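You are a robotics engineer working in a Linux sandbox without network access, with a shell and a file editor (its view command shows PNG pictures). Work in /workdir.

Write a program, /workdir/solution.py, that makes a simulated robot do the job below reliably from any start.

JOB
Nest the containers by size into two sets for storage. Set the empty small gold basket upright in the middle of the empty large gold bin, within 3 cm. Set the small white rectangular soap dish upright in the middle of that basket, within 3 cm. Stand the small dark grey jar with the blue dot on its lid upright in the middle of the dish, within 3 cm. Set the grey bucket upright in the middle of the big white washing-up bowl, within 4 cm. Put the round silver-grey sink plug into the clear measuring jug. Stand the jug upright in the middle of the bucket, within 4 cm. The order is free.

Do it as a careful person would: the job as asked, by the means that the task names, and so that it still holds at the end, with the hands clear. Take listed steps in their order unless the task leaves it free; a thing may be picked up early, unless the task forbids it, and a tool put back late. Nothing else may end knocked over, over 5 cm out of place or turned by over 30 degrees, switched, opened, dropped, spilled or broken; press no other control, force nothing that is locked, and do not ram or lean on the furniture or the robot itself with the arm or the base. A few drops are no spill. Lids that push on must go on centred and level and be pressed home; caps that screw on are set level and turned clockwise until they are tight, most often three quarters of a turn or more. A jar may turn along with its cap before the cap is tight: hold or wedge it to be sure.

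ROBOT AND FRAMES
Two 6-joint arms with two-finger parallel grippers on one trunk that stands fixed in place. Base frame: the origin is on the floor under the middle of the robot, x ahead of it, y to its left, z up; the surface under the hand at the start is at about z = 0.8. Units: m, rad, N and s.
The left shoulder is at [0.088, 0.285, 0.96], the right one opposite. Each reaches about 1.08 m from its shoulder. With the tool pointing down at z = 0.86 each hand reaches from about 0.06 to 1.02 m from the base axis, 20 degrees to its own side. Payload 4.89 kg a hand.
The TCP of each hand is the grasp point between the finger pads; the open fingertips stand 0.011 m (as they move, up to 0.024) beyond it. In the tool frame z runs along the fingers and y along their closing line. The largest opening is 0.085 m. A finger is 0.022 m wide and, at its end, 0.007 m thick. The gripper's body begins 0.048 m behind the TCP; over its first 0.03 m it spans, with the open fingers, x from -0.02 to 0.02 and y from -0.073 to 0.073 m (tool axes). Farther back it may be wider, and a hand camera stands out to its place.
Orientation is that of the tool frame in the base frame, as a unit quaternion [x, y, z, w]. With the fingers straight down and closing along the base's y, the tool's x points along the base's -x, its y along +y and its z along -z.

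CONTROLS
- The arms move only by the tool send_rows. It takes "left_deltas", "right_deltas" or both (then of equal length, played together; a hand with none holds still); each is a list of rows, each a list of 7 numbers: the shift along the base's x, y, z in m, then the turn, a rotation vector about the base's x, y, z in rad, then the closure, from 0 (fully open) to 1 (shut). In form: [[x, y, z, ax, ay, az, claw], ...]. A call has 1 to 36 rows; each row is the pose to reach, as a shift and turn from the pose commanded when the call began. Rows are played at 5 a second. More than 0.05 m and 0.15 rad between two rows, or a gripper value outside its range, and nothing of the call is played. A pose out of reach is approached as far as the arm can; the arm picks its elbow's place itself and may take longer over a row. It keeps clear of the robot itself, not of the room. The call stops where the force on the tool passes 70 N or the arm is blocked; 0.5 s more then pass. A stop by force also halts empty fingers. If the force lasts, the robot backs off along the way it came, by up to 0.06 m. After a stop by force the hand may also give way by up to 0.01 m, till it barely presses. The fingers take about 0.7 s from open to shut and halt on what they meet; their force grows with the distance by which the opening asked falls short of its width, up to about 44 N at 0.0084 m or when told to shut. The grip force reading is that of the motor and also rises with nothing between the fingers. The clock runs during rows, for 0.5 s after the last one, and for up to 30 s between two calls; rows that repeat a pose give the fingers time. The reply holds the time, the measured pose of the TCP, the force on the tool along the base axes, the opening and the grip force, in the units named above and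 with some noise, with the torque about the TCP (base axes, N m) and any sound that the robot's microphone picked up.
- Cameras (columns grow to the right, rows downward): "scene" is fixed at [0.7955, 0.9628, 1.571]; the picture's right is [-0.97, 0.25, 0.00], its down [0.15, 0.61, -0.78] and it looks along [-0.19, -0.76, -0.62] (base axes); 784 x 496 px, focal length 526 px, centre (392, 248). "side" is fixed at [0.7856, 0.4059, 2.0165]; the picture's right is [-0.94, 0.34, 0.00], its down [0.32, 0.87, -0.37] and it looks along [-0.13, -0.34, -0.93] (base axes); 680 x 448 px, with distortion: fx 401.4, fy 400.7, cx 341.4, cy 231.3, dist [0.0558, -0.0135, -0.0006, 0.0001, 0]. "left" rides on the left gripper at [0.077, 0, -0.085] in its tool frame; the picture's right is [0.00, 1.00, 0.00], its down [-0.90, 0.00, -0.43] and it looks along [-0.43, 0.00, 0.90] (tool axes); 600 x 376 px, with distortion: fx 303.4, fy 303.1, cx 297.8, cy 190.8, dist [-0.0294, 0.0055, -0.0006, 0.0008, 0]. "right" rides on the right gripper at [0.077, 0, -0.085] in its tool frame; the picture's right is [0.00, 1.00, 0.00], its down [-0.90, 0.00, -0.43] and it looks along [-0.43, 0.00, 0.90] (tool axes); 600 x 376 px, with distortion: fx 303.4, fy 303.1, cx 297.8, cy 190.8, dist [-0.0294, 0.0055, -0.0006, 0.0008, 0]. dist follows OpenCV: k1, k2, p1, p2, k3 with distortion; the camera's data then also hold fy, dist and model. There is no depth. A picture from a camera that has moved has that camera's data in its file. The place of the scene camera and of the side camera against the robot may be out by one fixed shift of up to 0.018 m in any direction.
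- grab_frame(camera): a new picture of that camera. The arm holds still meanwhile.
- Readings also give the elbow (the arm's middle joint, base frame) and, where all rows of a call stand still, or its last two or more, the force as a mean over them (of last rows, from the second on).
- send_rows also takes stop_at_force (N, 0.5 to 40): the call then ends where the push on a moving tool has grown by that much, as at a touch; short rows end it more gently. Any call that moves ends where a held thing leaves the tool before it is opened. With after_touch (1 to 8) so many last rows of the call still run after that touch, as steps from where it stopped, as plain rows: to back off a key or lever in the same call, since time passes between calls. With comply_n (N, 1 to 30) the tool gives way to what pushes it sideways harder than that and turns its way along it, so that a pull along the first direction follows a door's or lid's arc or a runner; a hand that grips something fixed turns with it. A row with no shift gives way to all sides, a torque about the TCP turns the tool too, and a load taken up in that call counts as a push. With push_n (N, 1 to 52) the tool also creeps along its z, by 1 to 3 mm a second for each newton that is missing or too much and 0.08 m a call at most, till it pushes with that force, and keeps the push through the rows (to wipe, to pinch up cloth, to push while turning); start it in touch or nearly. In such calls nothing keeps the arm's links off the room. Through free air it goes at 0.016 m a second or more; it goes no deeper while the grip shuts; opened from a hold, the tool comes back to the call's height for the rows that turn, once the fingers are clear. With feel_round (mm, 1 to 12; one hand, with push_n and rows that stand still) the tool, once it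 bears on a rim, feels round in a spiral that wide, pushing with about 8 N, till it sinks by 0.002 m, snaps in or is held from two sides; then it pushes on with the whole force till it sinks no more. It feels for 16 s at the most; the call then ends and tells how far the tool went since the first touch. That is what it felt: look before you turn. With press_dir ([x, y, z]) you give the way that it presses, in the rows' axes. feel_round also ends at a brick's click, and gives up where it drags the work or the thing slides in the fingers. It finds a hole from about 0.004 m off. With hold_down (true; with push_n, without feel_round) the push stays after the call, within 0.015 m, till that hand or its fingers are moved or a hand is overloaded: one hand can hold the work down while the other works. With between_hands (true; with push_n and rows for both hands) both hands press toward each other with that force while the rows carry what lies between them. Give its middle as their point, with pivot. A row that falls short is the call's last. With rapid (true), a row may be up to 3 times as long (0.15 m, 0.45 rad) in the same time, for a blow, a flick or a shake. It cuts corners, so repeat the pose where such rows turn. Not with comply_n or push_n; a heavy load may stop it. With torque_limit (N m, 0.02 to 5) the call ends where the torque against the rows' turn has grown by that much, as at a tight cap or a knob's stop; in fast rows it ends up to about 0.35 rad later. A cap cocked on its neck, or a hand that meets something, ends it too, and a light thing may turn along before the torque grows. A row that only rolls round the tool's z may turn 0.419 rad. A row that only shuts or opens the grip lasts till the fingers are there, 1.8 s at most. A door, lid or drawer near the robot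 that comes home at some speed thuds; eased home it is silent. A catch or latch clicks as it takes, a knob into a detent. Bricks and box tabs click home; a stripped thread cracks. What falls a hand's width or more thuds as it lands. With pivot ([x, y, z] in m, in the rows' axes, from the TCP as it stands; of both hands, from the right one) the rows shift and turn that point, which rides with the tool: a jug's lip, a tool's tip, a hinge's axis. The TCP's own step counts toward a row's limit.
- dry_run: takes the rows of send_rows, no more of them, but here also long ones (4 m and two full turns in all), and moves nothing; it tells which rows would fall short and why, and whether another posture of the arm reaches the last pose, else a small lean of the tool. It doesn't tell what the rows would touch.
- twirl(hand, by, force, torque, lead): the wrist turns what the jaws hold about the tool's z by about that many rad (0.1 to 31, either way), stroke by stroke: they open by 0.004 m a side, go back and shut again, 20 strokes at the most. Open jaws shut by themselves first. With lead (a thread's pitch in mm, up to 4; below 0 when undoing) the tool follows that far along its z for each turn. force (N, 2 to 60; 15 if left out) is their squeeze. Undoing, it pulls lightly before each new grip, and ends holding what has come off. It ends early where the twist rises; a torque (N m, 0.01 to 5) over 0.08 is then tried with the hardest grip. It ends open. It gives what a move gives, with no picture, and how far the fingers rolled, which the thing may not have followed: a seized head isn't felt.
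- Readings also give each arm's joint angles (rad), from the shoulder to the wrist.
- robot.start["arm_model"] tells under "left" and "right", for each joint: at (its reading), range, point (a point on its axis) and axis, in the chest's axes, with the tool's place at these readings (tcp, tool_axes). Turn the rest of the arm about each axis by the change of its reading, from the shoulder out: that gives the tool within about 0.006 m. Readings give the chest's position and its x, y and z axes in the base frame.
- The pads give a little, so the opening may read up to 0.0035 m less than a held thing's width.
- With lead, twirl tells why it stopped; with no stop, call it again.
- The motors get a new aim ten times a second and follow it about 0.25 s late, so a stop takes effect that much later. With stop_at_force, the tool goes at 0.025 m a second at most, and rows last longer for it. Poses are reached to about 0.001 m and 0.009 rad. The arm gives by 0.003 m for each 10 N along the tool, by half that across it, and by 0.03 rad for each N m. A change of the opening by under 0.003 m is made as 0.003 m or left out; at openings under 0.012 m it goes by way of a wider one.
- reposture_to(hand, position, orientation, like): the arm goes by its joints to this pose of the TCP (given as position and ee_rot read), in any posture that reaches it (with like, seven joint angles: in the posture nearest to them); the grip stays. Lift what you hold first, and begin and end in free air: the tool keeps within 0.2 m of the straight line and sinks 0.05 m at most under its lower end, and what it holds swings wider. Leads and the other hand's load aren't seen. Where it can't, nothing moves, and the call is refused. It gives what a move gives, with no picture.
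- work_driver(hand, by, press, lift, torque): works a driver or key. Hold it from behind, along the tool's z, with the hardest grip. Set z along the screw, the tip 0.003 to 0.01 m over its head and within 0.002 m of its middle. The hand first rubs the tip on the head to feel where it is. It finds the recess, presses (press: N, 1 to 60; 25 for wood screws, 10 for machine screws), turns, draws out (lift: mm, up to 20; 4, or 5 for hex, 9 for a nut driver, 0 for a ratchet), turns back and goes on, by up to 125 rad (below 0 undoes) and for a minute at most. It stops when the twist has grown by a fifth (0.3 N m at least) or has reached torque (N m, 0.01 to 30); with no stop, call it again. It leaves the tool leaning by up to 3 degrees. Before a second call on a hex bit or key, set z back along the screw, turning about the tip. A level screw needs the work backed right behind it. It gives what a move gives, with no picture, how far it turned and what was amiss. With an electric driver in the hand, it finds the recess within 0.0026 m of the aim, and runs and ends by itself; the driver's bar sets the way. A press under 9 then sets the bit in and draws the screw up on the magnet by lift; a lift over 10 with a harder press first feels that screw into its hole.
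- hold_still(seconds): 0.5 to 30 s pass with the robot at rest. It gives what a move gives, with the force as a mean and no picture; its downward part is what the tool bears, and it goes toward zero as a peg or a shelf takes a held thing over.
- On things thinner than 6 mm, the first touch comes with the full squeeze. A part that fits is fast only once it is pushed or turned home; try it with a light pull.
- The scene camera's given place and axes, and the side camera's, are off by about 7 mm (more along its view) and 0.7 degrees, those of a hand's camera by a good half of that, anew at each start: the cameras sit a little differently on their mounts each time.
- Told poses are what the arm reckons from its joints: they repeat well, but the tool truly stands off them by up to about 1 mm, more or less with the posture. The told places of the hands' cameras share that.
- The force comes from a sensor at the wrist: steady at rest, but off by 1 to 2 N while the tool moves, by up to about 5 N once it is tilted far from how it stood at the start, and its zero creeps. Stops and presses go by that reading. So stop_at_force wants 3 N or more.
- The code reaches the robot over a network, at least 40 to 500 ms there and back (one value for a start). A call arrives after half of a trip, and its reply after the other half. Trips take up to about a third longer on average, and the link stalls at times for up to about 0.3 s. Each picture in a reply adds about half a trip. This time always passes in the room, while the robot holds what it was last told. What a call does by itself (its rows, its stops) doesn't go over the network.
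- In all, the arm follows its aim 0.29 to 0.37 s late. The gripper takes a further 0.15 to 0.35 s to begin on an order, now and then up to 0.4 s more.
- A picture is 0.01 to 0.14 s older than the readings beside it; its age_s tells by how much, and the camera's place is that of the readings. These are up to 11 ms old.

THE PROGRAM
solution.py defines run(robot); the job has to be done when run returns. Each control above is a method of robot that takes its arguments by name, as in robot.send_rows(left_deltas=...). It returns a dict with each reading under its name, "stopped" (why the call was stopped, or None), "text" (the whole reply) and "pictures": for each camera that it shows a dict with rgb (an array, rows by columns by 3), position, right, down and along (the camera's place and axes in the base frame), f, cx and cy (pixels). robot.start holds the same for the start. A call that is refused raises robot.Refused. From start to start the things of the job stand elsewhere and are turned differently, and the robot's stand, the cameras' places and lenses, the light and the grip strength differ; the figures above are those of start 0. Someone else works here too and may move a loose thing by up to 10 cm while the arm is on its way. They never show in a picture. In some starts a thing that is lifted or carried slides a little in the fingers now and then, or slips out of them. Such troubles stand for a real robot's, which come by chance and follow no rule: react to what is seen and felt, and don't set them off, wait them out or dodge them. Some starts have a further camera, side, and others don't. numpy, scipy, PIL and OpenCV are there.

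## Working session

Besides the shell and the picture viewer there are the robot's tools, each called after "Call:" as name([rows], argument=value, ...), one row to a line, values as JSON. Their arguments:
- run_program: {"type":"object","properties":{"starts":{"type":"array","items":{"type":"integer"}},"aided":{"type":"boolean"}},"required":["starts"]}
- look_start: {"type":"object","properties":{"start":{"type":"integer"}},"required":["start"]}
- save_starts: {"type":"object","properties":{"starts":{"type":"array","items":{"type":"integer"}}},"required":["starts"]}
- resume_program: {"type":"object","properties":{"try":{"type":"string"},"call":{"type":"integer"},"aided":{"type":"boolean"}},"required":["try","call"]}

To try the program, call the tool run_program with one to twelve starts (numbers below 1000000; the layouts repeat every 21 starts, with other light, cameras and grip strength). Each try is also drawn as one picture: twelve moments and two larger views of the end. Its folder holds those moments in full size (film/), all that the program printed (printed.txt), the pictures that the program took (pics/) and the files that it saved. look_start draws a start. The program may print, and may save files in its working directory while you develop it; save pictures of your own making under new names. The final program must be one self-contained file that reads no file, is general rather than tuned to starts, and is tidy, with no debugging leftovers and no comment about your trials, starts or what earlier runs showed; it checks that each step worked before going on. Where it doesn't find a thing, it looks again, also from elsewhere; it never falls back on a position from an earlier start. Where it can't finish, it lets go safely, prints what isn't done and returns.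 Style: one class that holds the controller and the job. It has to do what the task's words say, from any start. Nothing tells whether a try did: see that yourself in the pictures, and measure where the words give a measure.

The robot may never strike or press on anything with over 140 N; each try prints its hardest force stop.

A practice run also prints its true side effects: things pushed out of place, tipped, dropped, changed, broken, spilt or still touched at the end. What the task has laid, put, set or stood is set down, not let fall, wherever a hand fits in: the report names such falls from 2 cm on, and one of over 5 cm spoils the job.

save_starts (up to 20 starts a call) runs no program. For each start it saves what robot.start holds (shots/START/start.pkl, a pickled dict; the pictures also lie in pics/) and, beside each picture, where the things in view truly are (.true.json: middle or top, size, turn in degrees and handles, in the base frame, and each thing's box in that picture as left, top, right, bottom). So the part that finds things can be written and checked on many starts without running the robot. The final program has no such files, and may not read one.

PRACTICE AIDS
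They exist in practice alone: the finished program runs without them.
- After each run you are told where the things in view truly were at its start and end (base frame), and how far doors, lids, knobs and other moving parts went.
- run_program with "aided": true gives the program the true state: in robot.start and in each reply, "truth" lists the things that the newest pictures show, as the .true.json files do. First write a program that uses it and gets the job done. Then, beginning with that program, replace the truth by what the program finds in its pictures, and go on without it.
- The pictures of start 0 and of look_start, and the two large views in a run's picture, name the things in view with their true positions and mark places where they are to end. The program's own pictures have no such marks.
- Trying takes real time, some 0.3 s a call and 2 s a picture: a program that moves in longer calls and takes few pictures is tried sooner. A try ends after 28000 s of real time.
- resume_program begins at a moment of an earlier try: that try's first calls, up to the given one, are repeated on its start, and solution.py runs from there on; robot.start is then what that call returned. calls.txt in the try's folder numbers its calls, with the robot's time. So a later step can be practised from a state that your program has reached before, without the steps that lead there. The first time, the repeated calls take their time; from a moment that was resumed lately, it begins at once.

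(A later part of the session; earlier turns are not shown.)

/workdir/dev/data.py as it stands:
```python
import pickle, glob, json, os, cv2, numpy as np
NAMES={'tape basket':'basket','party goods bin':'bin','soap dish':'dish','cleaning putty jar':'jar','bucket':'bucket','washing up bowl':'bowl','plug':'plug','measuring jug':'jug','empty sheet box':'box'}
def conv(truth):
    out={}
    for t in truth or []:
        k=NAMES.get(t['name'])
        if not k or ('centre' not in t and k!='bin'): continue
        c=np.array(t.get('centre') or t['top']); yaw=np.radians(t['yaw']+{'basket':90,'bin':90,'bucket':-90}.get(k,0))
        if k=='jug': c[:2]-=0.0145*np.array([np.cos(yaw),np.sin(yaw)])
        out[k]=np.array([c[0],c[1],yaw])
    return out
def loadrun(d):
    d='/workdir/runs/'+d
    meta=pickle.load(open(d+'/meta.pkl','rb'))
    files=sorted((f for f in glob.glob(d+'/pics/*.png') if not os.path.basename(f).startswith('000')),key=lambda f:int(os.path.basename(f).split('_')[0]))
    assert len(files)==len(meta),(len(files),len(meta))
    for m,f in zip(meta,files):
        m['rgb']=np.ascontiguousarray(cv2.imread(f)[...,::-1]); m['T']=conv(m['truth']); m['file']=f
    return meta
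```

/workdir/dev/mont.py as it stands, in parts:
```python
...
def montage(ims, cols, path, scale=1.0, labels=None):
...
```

```bash
cd /workdir/runs; cut -c1-230 012_start0/log.txt; ls 012_start0 012_start0/film
```

```text
[22 46] survey jar(1 -2 0°) plug(0 -1 0°) dish(1 -0 0°) jug(1 -2 -1°) basket(1 -2 0°) bucket(1 -2 -2°) bin(1 -2 -0°) bowl(1 -0 -0°)
[28 75] look basket True 3 (0 -1 0°) [1.18] off 0.657 z0.800 tilt0
[34 84] look dish True 3 (-0 -1 0°) [1.17] off 0.365 z0.800 tilt0
[34 84]   grasp [ 0.42  0.18  0.83 -1.57 -0.14  0.  ] clear 0.050 land [ 0.5   0.53  0.84  4.71 -0.14  0.  ] cost 0.44 clear 0.014 0.2s
[37 91]   glance dish (0 -1 0°) 0.93 (0 -1 0°) 0.93 w 0.0305
[40 97]   glance dish held (1 -1 1°) 0.87 (1 -1 1°) 0.87 w 0.0049
[43 106]   bring True z 0.983 w 0.0049 [-0.1, -0.3, -1.5] [0.03, -0.1, 0.02]
[44 106]   glance basket held (1 -0 0°) 0.89 (1 -0 0°) 0.89 w 0.0049 dish z0.949 tilt0(0 -1 0°)
[46 117]   short [0.001 0.    0.006] z 0.836 w 0.0049 [-0.1, 0.0, 0.4] stopped in row 18 (left hand): the force on the tool changed by as much as was asked; the 
[46 117]   lower True dz 0.0002
[54 128] look dish True 3 (1 0 0°) [1.07 1.06] off 0.003 z0.803 tilt0
[60 135] look dish True 3 (1 0 1°) [1.06 1.06] off 0.003 z0.803 tilt0
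[66 144] look jar True 3 (1 -1 0°) [1.02] off 0.267 z0.800 tilt0
[66 144]   grasp [0.55 0.28 0.84 0.   0.   0.  ] clear 0.050 land [0.46 0.53 0.85 6.82 0.   0.  ] cost 0.39 clear 0.014 1.5s
[69 152]   glance jar (-0 -0 0°) 0.94 (-0 -0 0°) 0.94 w 0.0853
[72 159]   glance jar held (-1 -0 0°) 0.40 (-42 -0 0°) 0.23 w 0.0621
[75 167]   bring True z 0.990 w 0.0616 [-0.3, -0.1, -0.8] [0.04, -0.07, 0.02]
[76 167]   glance dish held (1 0 0°) 0.75 (1 0 0°) 0.75 w 0.0616 jar z0.949 tilt0(0 -1 0°)
[78 178]   short [-0.    -0.     0.007] z 0.850 w 0.0613 [-0.1, -0.2, 0.5] stopped in row 17 (left hand): the force on the tool changed by as much as was asked; the 
[78 178]   lower True dz 0.0015
[86 188] look jar True 3 (0 0 0°) [0.9  1.02 1.04] off 0.001 z0.808 tilt0
[93 202] look jug True 3 (1 -0 -1°) [1.26] off 0.378 z0.800 tilt0
[99 212] look plug True 3 (-0 -1 0°) [1.03] off 0.648 z0.800 tilt0
[99 212]   grasp [ 0.79 -0.49  0.84  4.19  0.    0.  ] clear 0.024 land [0.67 0.15 0.89 4.7  0.   0.  ] cost 0.03 clear 0.000 0.1s
[103 224]   glance plug (-1 -1 0°) 1.01 (-1 -1 0°) 1.01 w 0.04
[106 230]   glance plug held (-1 -2 0°) 1.03 (-1 -2 0°) 1.03 w 0.02
[109 241]   bring True z 1.020 w 0.02 [0.1, -0.2, -0.7] [0.05, 0.01, 0.0]
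[110 241]   glance jug held (0 -1 -1°) 0.90 (0 -1 2°) 0.89 w 0.02 plug z0.980 tilt0(2 -1 0°)
[112 251]   short [ 0.   -0.    0.01] z 0.891 w 0.02 [0.0, -0.6, 0.5] stopped in row 16 (right hand): the force on the tool changed by as much as was asked; the
[112 251]   lower True dz 0.0038
[116 261] !! MOVED jug [-0.001 -0.046] -1 look plug
[118 263] !! MOVED jug [-0.017 -0.082] -3 look plug
[120 265] !! MOVED jug [-0.059  0.1  ] 14 look plug
[122 269] !! MOVED jug [ 0.084 -0.017] -1 look plug
[124 271] !! MOVED jug [ 0.015 -0.083] -5 look plug
[126 273] !! MOVED jug [-0.092  0.068] 13 look plug
[128 280] !! MOVED jug [ 0.012 -0.632] -19 survey
[130 284] !! MOVED jug [-0.087  0.2  ] 92 survey
[132 287] !! MOVED jug [0.142 0.046] 17 survey
[134 290] !! MOVED jug [-0.093  0.236] 75 survey
[136 294] !! MOVED jug [ 0.189 -0.202] 80 survey
[139 304] !! MOVED jug [-0.344 -0.285] -172 survey
[147 319] survey plug(244 700 0°) jug(535 1102 90°)
[150 331] !! MOVED jug [0.203 0.709] 160 survey
[152 333] !! MOVED jug [ 0.053 -0.064] -8 survey
[154 335] !! MOVED jug [-0.12   0.021] 4 survey
[157 345] !! MOVED jug [ 0.154 -0.633] 112 survey
[159 349] !! MOVED jug [-0.085  0.2  ] 92 survey
[161 351] !! MOVED jug [0.14  0.046] 17 survey
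[163 355] !! MOVED jug [-0.097  0.237] 81 survey
[165 358] !! MOVED jug [ 0.179 -0.205] 74 survey
[168 368] !! MOVED jug [-0.426 -0.312] -172 survey
[176 384] survey plug(240 698 0°)
[179 394] !! MOVED jug [0.202 0.709] 161 survey
[181 396] !! MOVED jug [ 0.072 -0.067] 27 survey
[183 398] !! MOVED jug [0.073 0.093] 42 survey
[183 398] look plug False 32 (-127 -166 0°) [0.11] off 0.497 z0.786 tilt153
[189 406] look bowl True 3 (1 -1 -1°) [1.2]  z0.800 tilt0
[195 415] look bucket True 3 (1 -1 -1°) [1.27] off 0.418 z0.800 tilt0
[195 415]   grasp [ 1.01 -0.21  1.04  6.57  0.6   0.28] clear 0.050 land [ 0.6  -0.31  1.05  0.24  0.6   0.28] cost 0.01 clear 0.050 0.1s
[198 425]   glance bucket (0 -2 112°) 0.65 (6 4 142°) 0.70 w 0.0597
[201 432]   glance bucket held (7 -3 72°) 0.15 (81 -29 64°) 0.22 w 0.0089
[204 443]   bring True z 1.233 w 0.0089 [-0.2, 0.0, -4.1] [-0.43, -0.3, -0.08]
[205 443]   glance bowl held (-3 -6 4°) 0.40 (7 7 -5°) 0.42 w 0.0089 bucket z0.988 tilt2(7 -3 -4°)
[207 456]   short [-0.001 -0.001  0.005] z 1.048 w 0.0089 [-0.3, 0.0, -3.4] stopped in row 19 (right hand): the force on the tool changed by as much as was asked; the
[207 456]   lower True dz -0.0011
[242 518] survey bowl(1 -1 0°)
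[270 578] survey bowl(1 -0 -0°)
[277 593] look bucket False 32 (0 -1 -1°) [1.03 0.5 ] off 0.006 z0.804 tilt0
[310 653] survey bowl(1 -1 -0°)
[338 713] survey bowl(1 -0 -1°)
[345 728] look bucket False 32 (0 -1 -1°) [1.01 0.5 ] off 0.006 z0.804 tilt0
[352 743] look bin True 3 (1 -1 -1°) [1.21]  z0.800 tilt0
[358 752] look basket True 3 (0 -1 0°) [0.9  1.04 1.04] off 0.657 z0.800 tilt0
[358 752]   grasp [ 0.49  0.44  0.91  0.   -0.44  0.  ] clear 0.033 land [ 1.02  0.3   0.91  3.34 -0.44  0.  ] cost 1.16 clear 0.009 0.3s
[361 762]   glance basket (1 -1 -0°) 0.89 (-6 -1 0°) 0.74 w 0.0405
[364 769]   glance basket held (1 -1 -0°) 0.55 (120 -29 -88°) 0.19 w 0.0067
[368 787]   bring True z 1.105 w 0.0067 [0.1, -0.8, -2.6] [0.43, 0.24, 0.06]
[369 787]   glance bin held (4 -1 -0°) 0.42 (85 -107 -78°) 0.38 w 0.0067 basket z0.989 tilt3(1 -1 -1°)
[371 800]   short [-0.     0.     0.006] z 0.910 w 0.0067 [0.7, -0.4, 0.9] stopped in row 19 (left hand): the force on the tool changed by as much as was asked; the 
[371 800]   lower True dz -0.0003
[380 819] look basket True 3 (-0 -2 0°) [1.04 1.01 1.13 0.89] off 0.013 z0.803 tilt0
012_start0:
calls.txt
film
film.png
log.txt
meta.pkl
pics
printed.txt
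solution.py

012_start0/film:
00_0s.png
01_27s.png
02_80s.png
03_121s.png
04_152s.png
05_198s.png
06_257s.png
07_326s.png
08_411s.png
09_543s.png
10_674s.png
11_827s.png
```

View /workdir/runs/012_start0/film.png

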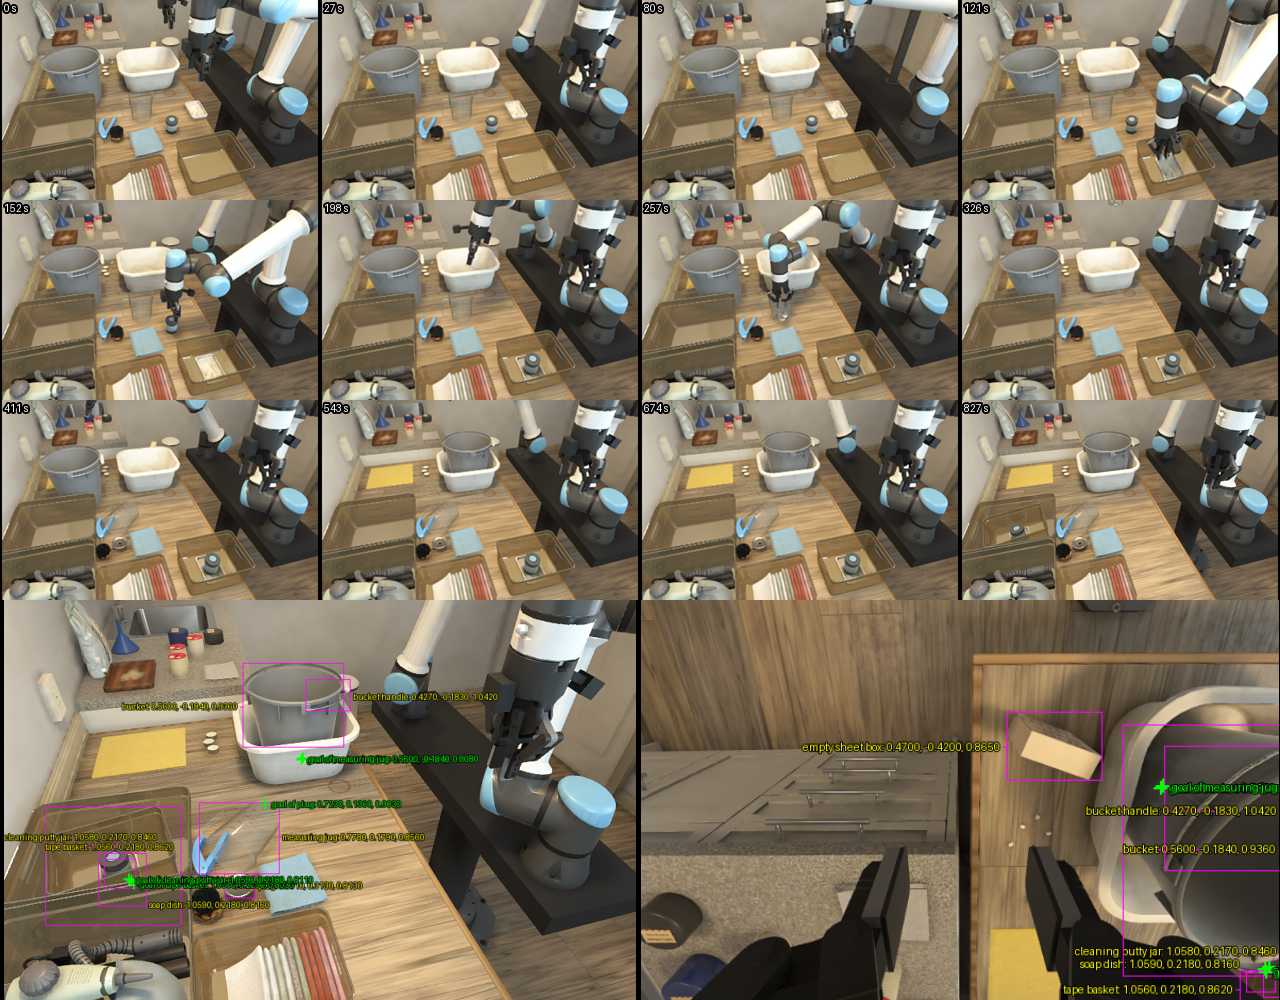

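```bash
cd /workdir/runs; sed -n 109,118p 012_start0/calls.txt | cut -c1-420; cd ../dev; python - <<'E'
from data import *; from mont import *
m=loadrun('012_start0')
a=[x for x in m if x['call'] in (110,116)]
im=cv2.imread('../runs/012_start0/film/06_257s.png')[...,::-1]
montage([cv2.resize(np.ascontiguousarray(im[130:318,220:520]),(600,376),interpolation=cv2.INTER_CUBIC)]+[x['rgb'] for x in a],2,'../view/a.png')
E
for s in 2 3 8; do grep -A4 'glance jug held' ../runs/012_start$s/log.txt | head -5 | cut -c1-200; done
```

```text
109 241.3 s send_rows
110 241.3 s grab_frame
111 247.2 s send_rows
112 250.9 s send_rows
113 256.8 s send_rows
114 259.1 s send_rows
115 261.4 s send_rows
116 261.5 s grab_frame
117 263.3 s send_rows
118 263.4 s grab_frame
[110 243]   glance jug held (-1 -1 1°) 0.93 (-1 -1 1°) 0.93 w 0.02 plug z0.979 tilt0(-1 -1 0°)
[112 253]   short [0.    0.    0.009] z 0.890 w 0.02 [0.2, 0.3, 1.4] stopped in row 17 (right hand): the force on the tool changed by as much as was asked; the
[112 253]   lower True dz 0.0030
[116 264] !! MOVED jug [-0.001 -0.046] 1 look plug
[118 266] !! MOVED jug [-0.022 -0.082] -4 look plug
[124 270]   glance jug held (2 -1 -0°) 0.97 (2 -1 -0°) 0.97 w 0.0199 plug z0.977 tilt0(-0 -0 0°)
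[126 280]   short [0.   0.   0.01] z 0.891 w 0.0199 [-0.5, 0.0, 0.7] stopped in row 16 (right hand): the force on the tool changed by as much as was asked; the
[126 280]   lower True dz 0.0036
[130 290] !! MOVED jug [ 0.006 -0.047] 2 look plug
[132 292] !! MOVED jug [-0.031 -0.079] -3 look plug
[109 239]   glance jug held (0 -1 1°) 0.86 (0 -1 1°) 0.86 w 0.02 plug z0.980 tilt0(0 -1 0°)
[111 249]   short [-0.   -0.    0.01] z 0.891 w 0.02 [0.3, -0.6, 0.9] stopped in row 16 (right hand): the force on the tool changed by as much as was asked; the
[111 249]   lower True dz 0.0038
[115 259] !! MOVED jug [-0.001 -0.047] -1 look plug
[117 261] !! MOVED jug [-0.014 -0.083] -3 look plug
```

View /workdir/view/a.png

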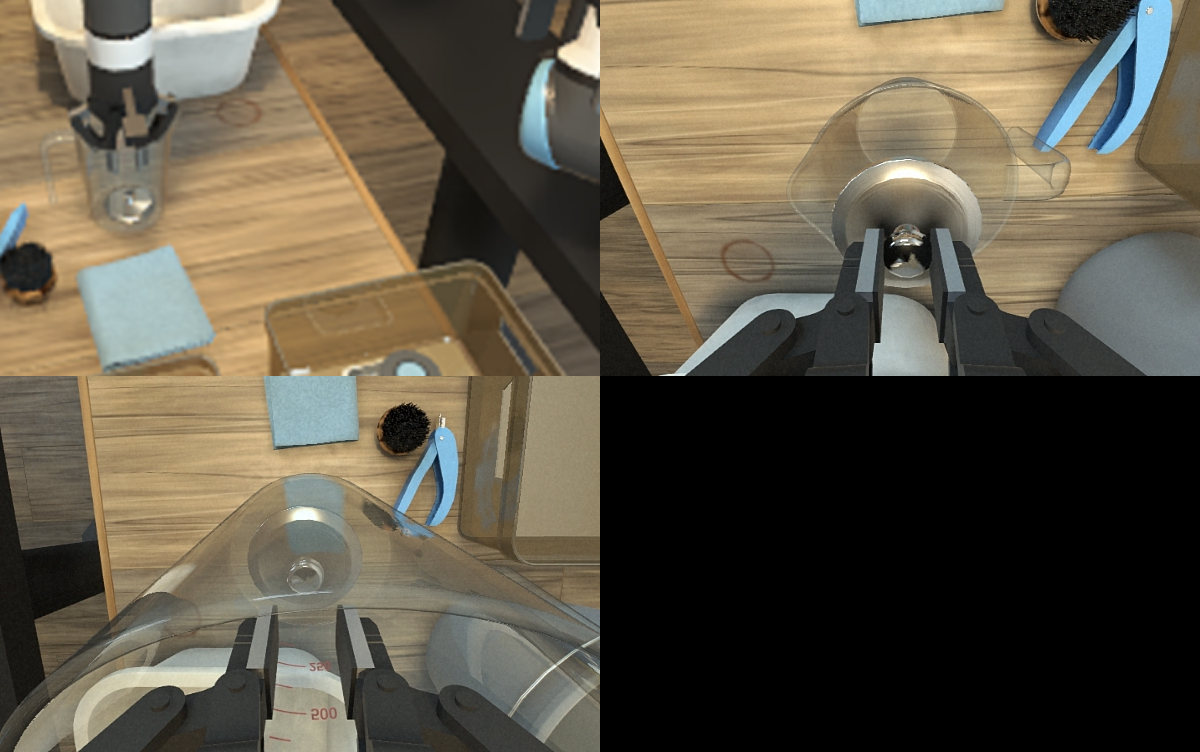

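```bash
cd /workdir/runs; for s in 2 3 8; do echo == $s; grep -v 'MOVED jug' 012_start$s/log.txt | grep -v 'force on the tool changed' | grep -v ' survey [bp]' | cut -c1-170; done
```

```text
== 2
[22 48] survey jar(0 -0 0°) plug(-1 1 0°) dish(0 0 -0°) jug(-1 -1 0°) basket(0 -1 0°) bucket(-1 0 -0°) bin(-1 -0 -0°) bowl(-1 -0 0°)
[28 77] look basket True 3 (0 -1 -0°) [1.21] off 0.620 z0.800 tilt0
[34 86] look dish True 3 (0 0 0°) [1.15] off 0.243 z0.800 tilt0
[34 86]   grasp [ 0.43  0.21  0.83 -1.57 -0.14  0.  ] clear 0.029 land [ 0.52  0.43  0.84  4.71 -0.14  0.  ] cost 0.41 clear 0.014 0.1s
[37 92]   glance dish (1 -1 0°) 0.93 (1 -1 0°) 0.93 w 0.0299
[40 99]   glance dish held (2 -1 0°) 0.70 (2 -1 0°) 0.70 w 0.0048
[43 108]   bring True z 0.983 w 0.0048 [0.0, -0.1, -0.9] [-0.02, -0.1, 0.01]
[44 108]   glance basket held (1 -0 0°) 0.82 (1 -0 0°) 0.82 w 0.0048 dish z0.950 tilt0(-1 -0 -0°)
[46 119]   lower True dz -0.0000
[54 130] look dish True 3 (0 0 -0°) [1.08 1.05] off 0.004 z0.803 tilt0
[60 137] look dish True 3 (1 0 -0°) [1.07 1.05] off 0.003 z0.803 tilt0
[66 146] look jar True 3 (0 -0 0°) [1.01] off 0.217 z0.800 tilt0
[66 146]   grasp [0.55 0.23 0.84 0.   0.   0.  ] clear 0.039 land [0.48 0.44 0.85 6.8  0.   0.  ] cost 0.36 clear 0.014 1.1s
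[69 154]   glance jar (-0 -0 0°) 0.92 (-0 -0 0°) 0.92 w 0.0851
[72 161]   glance jar held (-1 1 0°) 0.48 (-28 11 0°) 0.17 w 0.0628
[75 169]   bring True z 0.990 w 0.0623 [0.0, -1.0, -0.8] [0.14, 0.0, 0.02]
[76 169]   glance dish held (1 -0 -0°) 0.73 (1 -0 -1°) 0.73 w 0.0623 jar z0.948 tilt0(-0 -1 0°)
[78 180]   lower True dz 0.0010
[86 190] look jar True 3 (0 -0 0°) [0.85 1.03 1.08] off 0.001 z0.808 tilt0
[93 204] look jug True 3 (-2 -0 0°) [1.29] off 0.352 z0.800 tilt0
[99 213] look plug True 3 (-2 0 0°) [1.02] off 0.596 z0.800 tilt0
[99 213]   grasp [ 0.75 -0.49  0.84  3.93  0.    0.  ] clear 0.050 land [0.66 0.1  0.89 4.71 0.   0.  ] cost 0.00 clear 0.000 0.1s
[103 226]   glance plug (-1 -1 0°) 1.02 (-1 -1 0°) 1.02 w 0.04
[106 232]   glance plug held (-2 -2 0°) 0.84 (-2 -2 0°) 0.84 w 0.0205
[109 243]   bring True z 1.020 w 0.02 [-0.5, -0.1, -0.2] [0.03, -0.09, -0.01]
[110 243]   glance jug held (-1 -1 1°) 0.93 (-1 -1 1°) 0.93 w 0.02 plug z0.979 tilt0(-1 -1 0°)
[112 253]   lower True dz 0.0030
[182 402] look plug False 32 (22 110 0°) [0.49 0.16 0.46 0.65] off 0.393 z1.054 tilt30
[184 408] !! MOVED plug [ 0.07  -0.525] -36 look bowl
[186 410] !! MOVED plug [-0.042 -0.058] -13 look bowl
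[188 412] !! MOVED plug [-0.015  0.09 ] 28 look bowl
[188 412] look bowl True 3 (-1 -0 0°) [1.05]  z0.800 tilt0
[190 417] !! MOVED plug [ 0.402 -0.005] -20 look bucket
[192 419] !! MOVED plug [0.115 0.059] -140 look bucket
[194 421] !! MOVED plug [0.016 0.008] -33 look bucket
[194 421] look bucket True 3 (-1 -0 1°) [1.] off 0.383 z0.800 tilt0
[194 421]   grasp [ 0.83 -0.06  1.04  0.96  0.   -0.15] clear 0.050 land [ 0.44 -0.11  1.04  7.45  0.   -0.15] cost 0.01 clear 0.050 0.1s
[197 433]   glance bucket (-3 1 -4°) 0.67 (-3 1 -5°) 0.67 w 0.06
[200 441]   glance bucket held (6 12 -109°) 0.10 (8 -91 -137°) 0.25 w 0.0064
[203 451]   bring True z 1.223 w 0.0064 [0.3, 0.3, -5.8] [0.38, 0.76, -0.02]
[204 451] !! MOVED plug [-0.397 -0.02 ] 11 glance bowl held
[204 451]   glance bowl held (-2 -1 -0°) 0.46 (-24 -18 90°) 0.53 w 0.0064 bucket z0.969 tilt3(8 7 5°)
[206 463]   lower True dz 0.0099
[210 469] !! MOVED plug [-0.02   0.014] -2 look bucket
[276 608] look bucket False 32 (-3 -0 0°) [0.98 0.48] off 0.034 z0.804 tilt0
[344 751] look bucket False 32 (-2 0 -0°) [0.98 0.47] off 0.034 z0.804 tilt0
[351 766] look bin True 3 (0 -0 -1°) [1.22]  z0.800 tilt0
[357 775] look basket True 3 (0 -1 0°) [0.83 0.26 1.03 1.08] off 0.621 z0.800 tilt0
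[357 775]   grasp [ 0.5   0.35  0.91  0.   -0.44  0.  ] clear 0.033 land [ 1.02  0.25  0.91  3.34 -0.44  0.  ] cost 1.12 clear 0.009 0.2s
[360 784]   glance basket (1 -1 0°) 0.83 (-5 -1 0°) 0.70 w 0.0405
[363 791]   glance basket held (2 -1 -1°) 0.52 (118 -24 89°) 0.19 w 0.0069
[366 804]   short [-0.208  0.035  0.03 ] z 1.125 w 0.0124 [-5.3, -0.1, 4.2] stopped in row 29 (left hand): the force on the tool passed its limit at 78 N (the reading
[366 804]   bring False z 1.125 w 0.0124 [-5.3, -0.1, 4.2] [-0.32, 0.55, 0.13]
[370 811] !! MOVED bin [ 0.037 -0.018] 1 look basket
[436 952] look basket False 32 (211 -662 90°) [0.34] off 0.529 z0.796 tilt18
== 3
[22 48] survey jar(-0 -1 0°) plug(-0 0 0°) dish(-1 0 0°) jug(1 -2 0°) basket(-0 -1 0°) bucket(-1 -1 -1°) bin(0 -1 -1°) bowl(-0 0 0°)
[28 78] look basket True 3 (-0 -1 0°) [1.14] off 0.629 z0.800 tilt0
[34 87] look dish True 3 (-0 -1 0°) [1.15] off 0.379 z0.800 tilt0
[34 87]   grasp [ 0.44  0.06  0.83  4.71 -0.14  0.  ] clear 0.050 land [ 0.47  0.44  0.84  4.71 -0.14  0.  ] cost 0.44 clear 0.014 0.1s
[37 94]   glance dish (1 -1 0°) 1.01 (1 -1 0°) 1.01 w 0.0295
[40 100]   glance dish held (1 -1 0°) 0.97 (1 -1 0°) 0.97 w 0.0053
[41 103]   short [-0.     0.001 -0.   ] z 0.863 w 0.0 [0.1, -0.2, -0.3] stopped in row 6 (left hand): the held thing left the tool; the commanded pose is now the 
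[41 103]   bring False z 0.863 w 0.0 [0.1, -0.2, -0.3] [0.04, 0.01, 0.0]
[49 114] look dish True 3 (-0 -1 0°) [1.15] off 0.378 z0.800 tilt0
[49 114]   grasp [ 0.44  0.06  0.83 -1.55 -0.14  0.  ] clear 0.050 land [ 0.47  0.44  0.84  4.71 -0.14  0.  ] cost 0.44 clear 0.014 0.1s
[52 119]   glance dish (0 -1 0°) 1.01 (0 -1 0°) 1.01 w 0.03
[55 126]   glance dish held (1 -2 -0°) 0.98 (1 -2 0°) 0.98 w 0.0048
[58 136]   bring True z 0.983 w 0.0048 [-0.4, -0.8, -1.7] [0.1, 0.0, -0.01]
[59 136]   glance basket held (-0 -1 0°) 0.75 (-0 -1 0°) 0.75 w 0.0048 dish z0.949 tilt1(1 -1 0°)
[61 147]   lower True dz 0.0003
[69 158] look dish True 3 (0 -0 -0°) [1.05 1.  ] off 0.003 z0.803 tilt0
[75 165] look dish True 3 (1 -0 -0°) [1.05 1.  ] off 0.004 z0.803 tilt0
[81 173] look jar True 3 (1 -1 0°) [1.02] off 0.262 z0.800 tilt0
[81 173]   grasp [0.55 0.18 0.84 0.   0.   0.  ] clear 0.050 land [0.51 0.44 0.85 0.52 0.   0.  ] cost 0.43 clear 0.013 1.8s
[84 183]   glance jar (1 0 0°) 0.93 (1 0 0°) 0.93 w 0.0852
[87 190]   glance jar held (1 -0 0°) 0.57 (-40 -4 0°) 0.16 w 0.0629
[90 198]   bring True z 0.990 w 0.0624 [0.5, -0.6, -1.4] [0.08, 0.07, 0.0]
[91 198]   glance dish held (1 2 -1°) 0.76 (1 2 -1°) 0.76 w 0.0624 jar z0.949 tilt0(1 1 0°)
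[93 208]   lower True dz 0.0015
[101 219] look jar True 3 (-0 0 0°) [0.89 1.03 1.  ] off 0.002 z0.808 tilt0
[108 231] look jug True 3 (1 -1 0°) [1.21] off 0.347 z0.800 tilt0
[114 242] look plug True 3 (-1 -1 0°) [1.03] off 0.572 z0.800 tilt0
[114 242]   grasp [ 0.75 -0.57  0.84  3.93  0.    0.  ] clear 0.031 land [ 0.67 -0.01  0.89  4.79  0.    0.  ] cost 0.00 clear 0.000 0.2s
[117 253]   glance plug (-0 -1 0°) 1.02 (-0 -1 0°) 1.02 w 0.0401
[120 259]   glance plug held (-1 -1 0°) 0.90 (-1 -1 0°) 0.90 w 0.0204
[123 270]   bring True z 1.020 w 0.0199 [0.1, -0.1, -1.4] [0.02, 0.0, 0.01]
[124 270]   glance jug held (2 -1 -0°) 0.97 (2 -1 -0°) 0.97 w 0.0199 plug z0.977 tilt0(-0 -0 0°)
[126 280]   lower True dz 0.0036
[192 426] !! MOVED dish [0.025 0.01 ] -2 survey
[192 426] !! MOVED jar [0.042 0.018] -4 survey
[197 439] look plug False 32 (36 45 0°) [0.93 0.08 0.89 0.85] off 0.484 z0.818 tilt73
[203 449] look bowl True 3 (0 -1 0°) [1.19]  z0.800 tilt0
[209 458] look bucket True 3 (-0 -1 -3°) [1.26] off 0.431 z0.800 tilt0
[209 458]   grasp [ 1.   -0.31  1.04  6.53  0.45  0.25] clear 0.050 land [ 0.56 -0.4   1.05  0.09  0.45  0.25] cost 0.00 clear 0.050 0.1s
[212 468]   glance bucket (-2 -1 112°) 0.69 (-0 -2 148°) 0.68 w 0.06
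[215 476]   glance bucket held (-8 -4 69°) 0.22 (82 64 -124°) 0.32 w 0.0089
[218 486]   bring True z 1.272 w 0.0096 [-0.8, -0.6, -4.9] [-0.42, -0.26, -0.04]
[219 486]   glance bowl held (-3 -2 2°) 0.41 (-3 -2 2°) 0.41 w 0.0096 bucket z1.023 tilt1(3 2 -5°)
[222 501]   lower True dz 0.0043
[292 642] look bucket False 32 (-1 -1 -0°) [0.99 0.43] off 0.005 z0.804 tilt0
[360 781] look bucket False 32 (-1 -1 0°) [0.99 0.43] off 0.005 z0.804 tilt0
[368 805] look bin True 3 (-1 -0 -1°) [1.21]  z0.800 tilt0
[374 814] look basket True 3 (-1 -1 -0°) [0.73 0.75] off 0.630 z0.800 tilt0
[374 814]   grasp [ 0.52  0.35  0.91 -0.02 -0.44  0.  ] clear 0.048 land [ 1.02  0.2   0.91  3.34 -0.44  0.  ] cost 1.19 clear 0.009 0.2s
[377 825]   glance basket (0 -1 -0°) 0.61 (-7 -1 0°) 0.53 w 0.0403
[380 833]   take failed 0.0403
[386 840] look basket True 3 (-1 -1 -1°) [0.74 0.75] off 0.632 z0.800 tilt0
[386 840]   grasp [ 0.48  0.53  0.91  3.12 -0.44  0.  ] clear 0.046 land [ 1.02  0.2   0.91  3.34 -0.44  0.  ] cost 1.41 clear 0.009 0.2s
[389 850]   glance basket (-1 -1 -1°) 0.60 (-1 -1 -1°) 0.60 w 0.0403
[392 856]   take failed 0.0403
[398 862] look basket True 3 (-1 -2 -1°) [0.76 0.76] off 0.631 z0.800 tilt0
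[398 862]   grasp [ 0.5   0.35  0.91 -0.03 -0.52  0.  ] clear 0.050 land [ 1.03  0.2   0.91  3.34 -0.52  0.  ] cost 1.86 clear 0.006 0.3s
[401 873]   glance basket (-0 -1 -0°) 0.81 (-0 -1 -0°) 0.81 w 0.0403
[404 881]   take failed 0.0403
[410 888] look basket True 3 (-1 -1 -1°) [0.73 0.76] off 0.632 z0.800 tilt0
[410 888]   grasp [ 0.5   0.53  0.91  3.12 -0.52  0.  ] clear 0.032 land [ 1.03  0.2   0.91  3.34 -0.52  0.  ] cost 2.08 clear 0.006 0.3s
[413 898]   glance basket (-2 -1 -1°) 0.69 (-2 -1 -1°) 0.69 w 0.0403
[416 904]   take failed 0.0403
[422 910] look basket True 3 (-1 -2 -1°) [0.76 0.76] off 0.631 z0.800 tilt0
[422 910]   grasp [ 0.52  0.35  0.91 -0.03 -0.44  0.  ] clear 0.048 land [ 1.02  0.2   0.91  3.34 -0.44  0.  ] cost 1.19 clear 0.009 0.3s
[425 921]   glance basket (-0 -0 -1°) 0.61 (-7 -0 -1°) 0.54 w 0.0403
[428 930]   take failed 0.0403
[434 936] look basket True 3 (-1 -1 -1°) [0.74 0.76] off 0.632 z0.800 tilt0
== 8
[22 46] survey jar(-1 0 0°) plug(-1 2 0°) dish(-2 1 0°) jug(-1 -0 0°) basket(-2 0 0°) bucket(-0 0 -1°) bin(-1 1 -0°) bowl(-0 1 0°)
[28 75] look basket True 3 (-1 0 0°) [1.21] off 0.635 z0.800 tilt0
[34 83] look dish True 3 (-1 1 0°) [1.14] off 0.203 z0.800 tilt0
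[34 83]   grasp [ 0.37  0.22  0.83  1.58 -0.14  0.  ] clear 0.041 land [ 0.35  0.42  0.84  1.57 -0.14  0.  ] cost 0.43 clear 0.014 0.1s
[37 93]   glance dish (-1 1 0°) 1.00 (-1 1 0°) 1.00 w 0.0299
[40 99]   glance dish held (-1 2 0°) 0.92 (-1 2 0°) 0.92 w 0.0048
[43 107]   bring True z 0.983 w 0.0048 [0.0, 0.4, -2.4] [-0.08, 0.05, 0.0]
[44 107]   glance basket held (-1 0 0°) 0.90 (-1 0 0°) 0.90 w 0.0048 dish z0.948 tilt1(1 2 0°)
[46 118]   lower True dz 0.0003
[54 129] look dish True 3 (-1 1 -0°) [1.05 1.07] off 0.001 z0.803 tilt0
[60 137] look dish True 3 (-1 1 -0°) [1.05 1.06] off 0.001 z0.803 tilt0
[66 145] look jar True 3 (-1 -0 0°) [1.05] off 0.175 z0.800 tilt0
[66 145]   grasp [0.5  0.28 0.84 4.97 0.   0.  ] clear 0.005 land [0.39 0.42 0.85 5.77 0.   0.  ] cost 0.39 clear 0.014 0.4s
[69 153]   glance jar (-0 -0 0°) 0.99 (-0 -0 0°) 0.99 w 0.0851
[72 160]   glance jar held (-0 -0 0°) 0.08 (-20 81 0°) 0.10 w 0.0636
[75 168]   bring True z 0.990 w 0.0631 [0.6, -0.2, -1.6] [0.04, 0.1, -0.01]
[76 168]   glance dish held (0 0 -0°) 0.82 (0 0 0°) 0.82 w 0.0631 jar z0.949 tilt1(1 0 0°)
[78 178]   lower True dz 0.0008
[86 189] look jar True 3 (-1 1 0°) [0.89 1.03 1.08] off 0.002 z0.808 tilt0
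[93 202] look jug True 3 (-0 1 0°) [1.18] off 0.378 z0.800 tilt0
[99 212] look plug True 3 (-1 1 0°) [0.94] off 0.635 z0.800 tilt0
[99 212]   grasp [ 0.58 -0.48  0.84  4.71  0.    0.  ] clear 0.025 land [0.62 0.15 0.89 4.71 0.   0.  ] cost 0.08 clear 0.000 0.1s
[102 222]   glance plug (1 -0 0°) 1.00 (1 -0 0°) 1.00 w 0.04
[105 228]   glance plug held (1 -1 0°) 0.99 (1 -1 0°) 0.99 w 0.0209
[108 239]   bring True z 1.020 w 0.02 [0.1, -0.4, -0.3] [0.04, 0.01, 0.0]
[109 239]   glance jug held (0 -1 1°) 0.86 (0 -1 1°) 0.86 w 0.02 plug z0.980 tilt0(0 -1 0°)
[111 249]   lower True dz 0.0038
[181 395] look plug False 32 (66 83 0°) [0.06 0.12] off 0.004 z0.787 tilt127
[187 404] look bowl True 3 (0 1 1°) [1.17]  z0.800 tilt0
[194 420] look bucket True 3 (-0 0 0°) [1.17] off 0.384 z0.800 tilt0
[194 420]   grasp [ 0.96 -0.2   1.04  6.59  0.45  0.25] clear 0.050 land [ 0.59 -0.26  1.05  6.66  0.45  0.25] cost 0.01 clear 0.050 0.1s
[197 431]   glance bucket (3 0 81°) 0.74 (6 5 121°) 0.76 w 0.0607
[200 439]   glance bucket held (-1 1 75°) 0.25 (-6 108 144°) 0.32 w 0.0088
[203 448]   bring True z 1.231 w 0.0079 [0.1, -0.4, -4.2] [-0.45, -0.22, 0.0]
[204 448]   glance bowl held (-3 -2 4°) 0.39 (10 10 -6°) 0.39 w 0.0079 bucket z0.964 tilt6(-6 -3 -5°)
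[206 459]   lower True dz 0.0166
[276 600] look bucket False 32 (-1 1 1°) [1.07 0.37] off 0.013 z0.804 tilt0
[344 738] look bucket False 32 (-1 1 1°) [1.07 0.38] off 0.013 z0.804 tilt0
[351 755] look bin True 3 (-1 1 -1°) [1.21]  z0.800 tilt0
[357 765] look basket True 3 (-2 0 0°) [0.87 1.   1.06] off 0.636 z0.800 tilt0
[357 765]   grasp [ 0.41  0.33  0.91  0.   -0.44  0.  ] clear 0.031 land [ 0.97  0.3   0.91  3.34 -0.44  0.  ] cost 1.18 clear 0.009 0.3s
[360 772]   glance basket (-1 0 0°) 1.06 (-1 0 0°) 1.06 w 0.04
[363 779]   glance basket held (-1 0 0°) 0.55 (-121 -22 -89°) 0.22 w 0.0068
[367 796]   bring True z 1.113 w 0.0068 [0.0, -1.2, -6.1] [0.42, 0.02, 0.06]
[368 796]   glance bin held (2 0 -0°) 0.42 (2 0 -0°) 0.42 w 0.0068 basket z0.990 tilt3(6 2 -1°)
[371 809]   lower True dz 0.0047
[379 819] look basket True 3 (-2 1 -0°) [1.01 0.97 1.03 0.75] off 0.012 z0.803 tilt0
```

```bash
cd /workdir/dev; ls ../runs/012_start2/film; python - <<'E'
from data import *; from mont import *
ims=[];lab=[]
for r in ('012_start0','012_start8'):
    m=loadrun(r)
    for x in m:
        if x['tag'] in ('glance bowl held','glance bin held'): ims.append(x['rgb']); lab.append(r[4:]+x['tag'][6:])
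m=loadrun('012_start2')
for x in m:
    if x['call'] in (363,370): ims.append(x['rgb']); lab.append('2 '+x['tag'])
montage(ims,2,'../view/a.png',labels=lab)
E
```

```text
00_0s.png
01_28s.png
02_97s.png
03_130s.png
04_164s.png
05_237s.png
06_302s.png
07_421s.png
08_522s.png
09_652s.png
10_901s.png
11_959s.png
```

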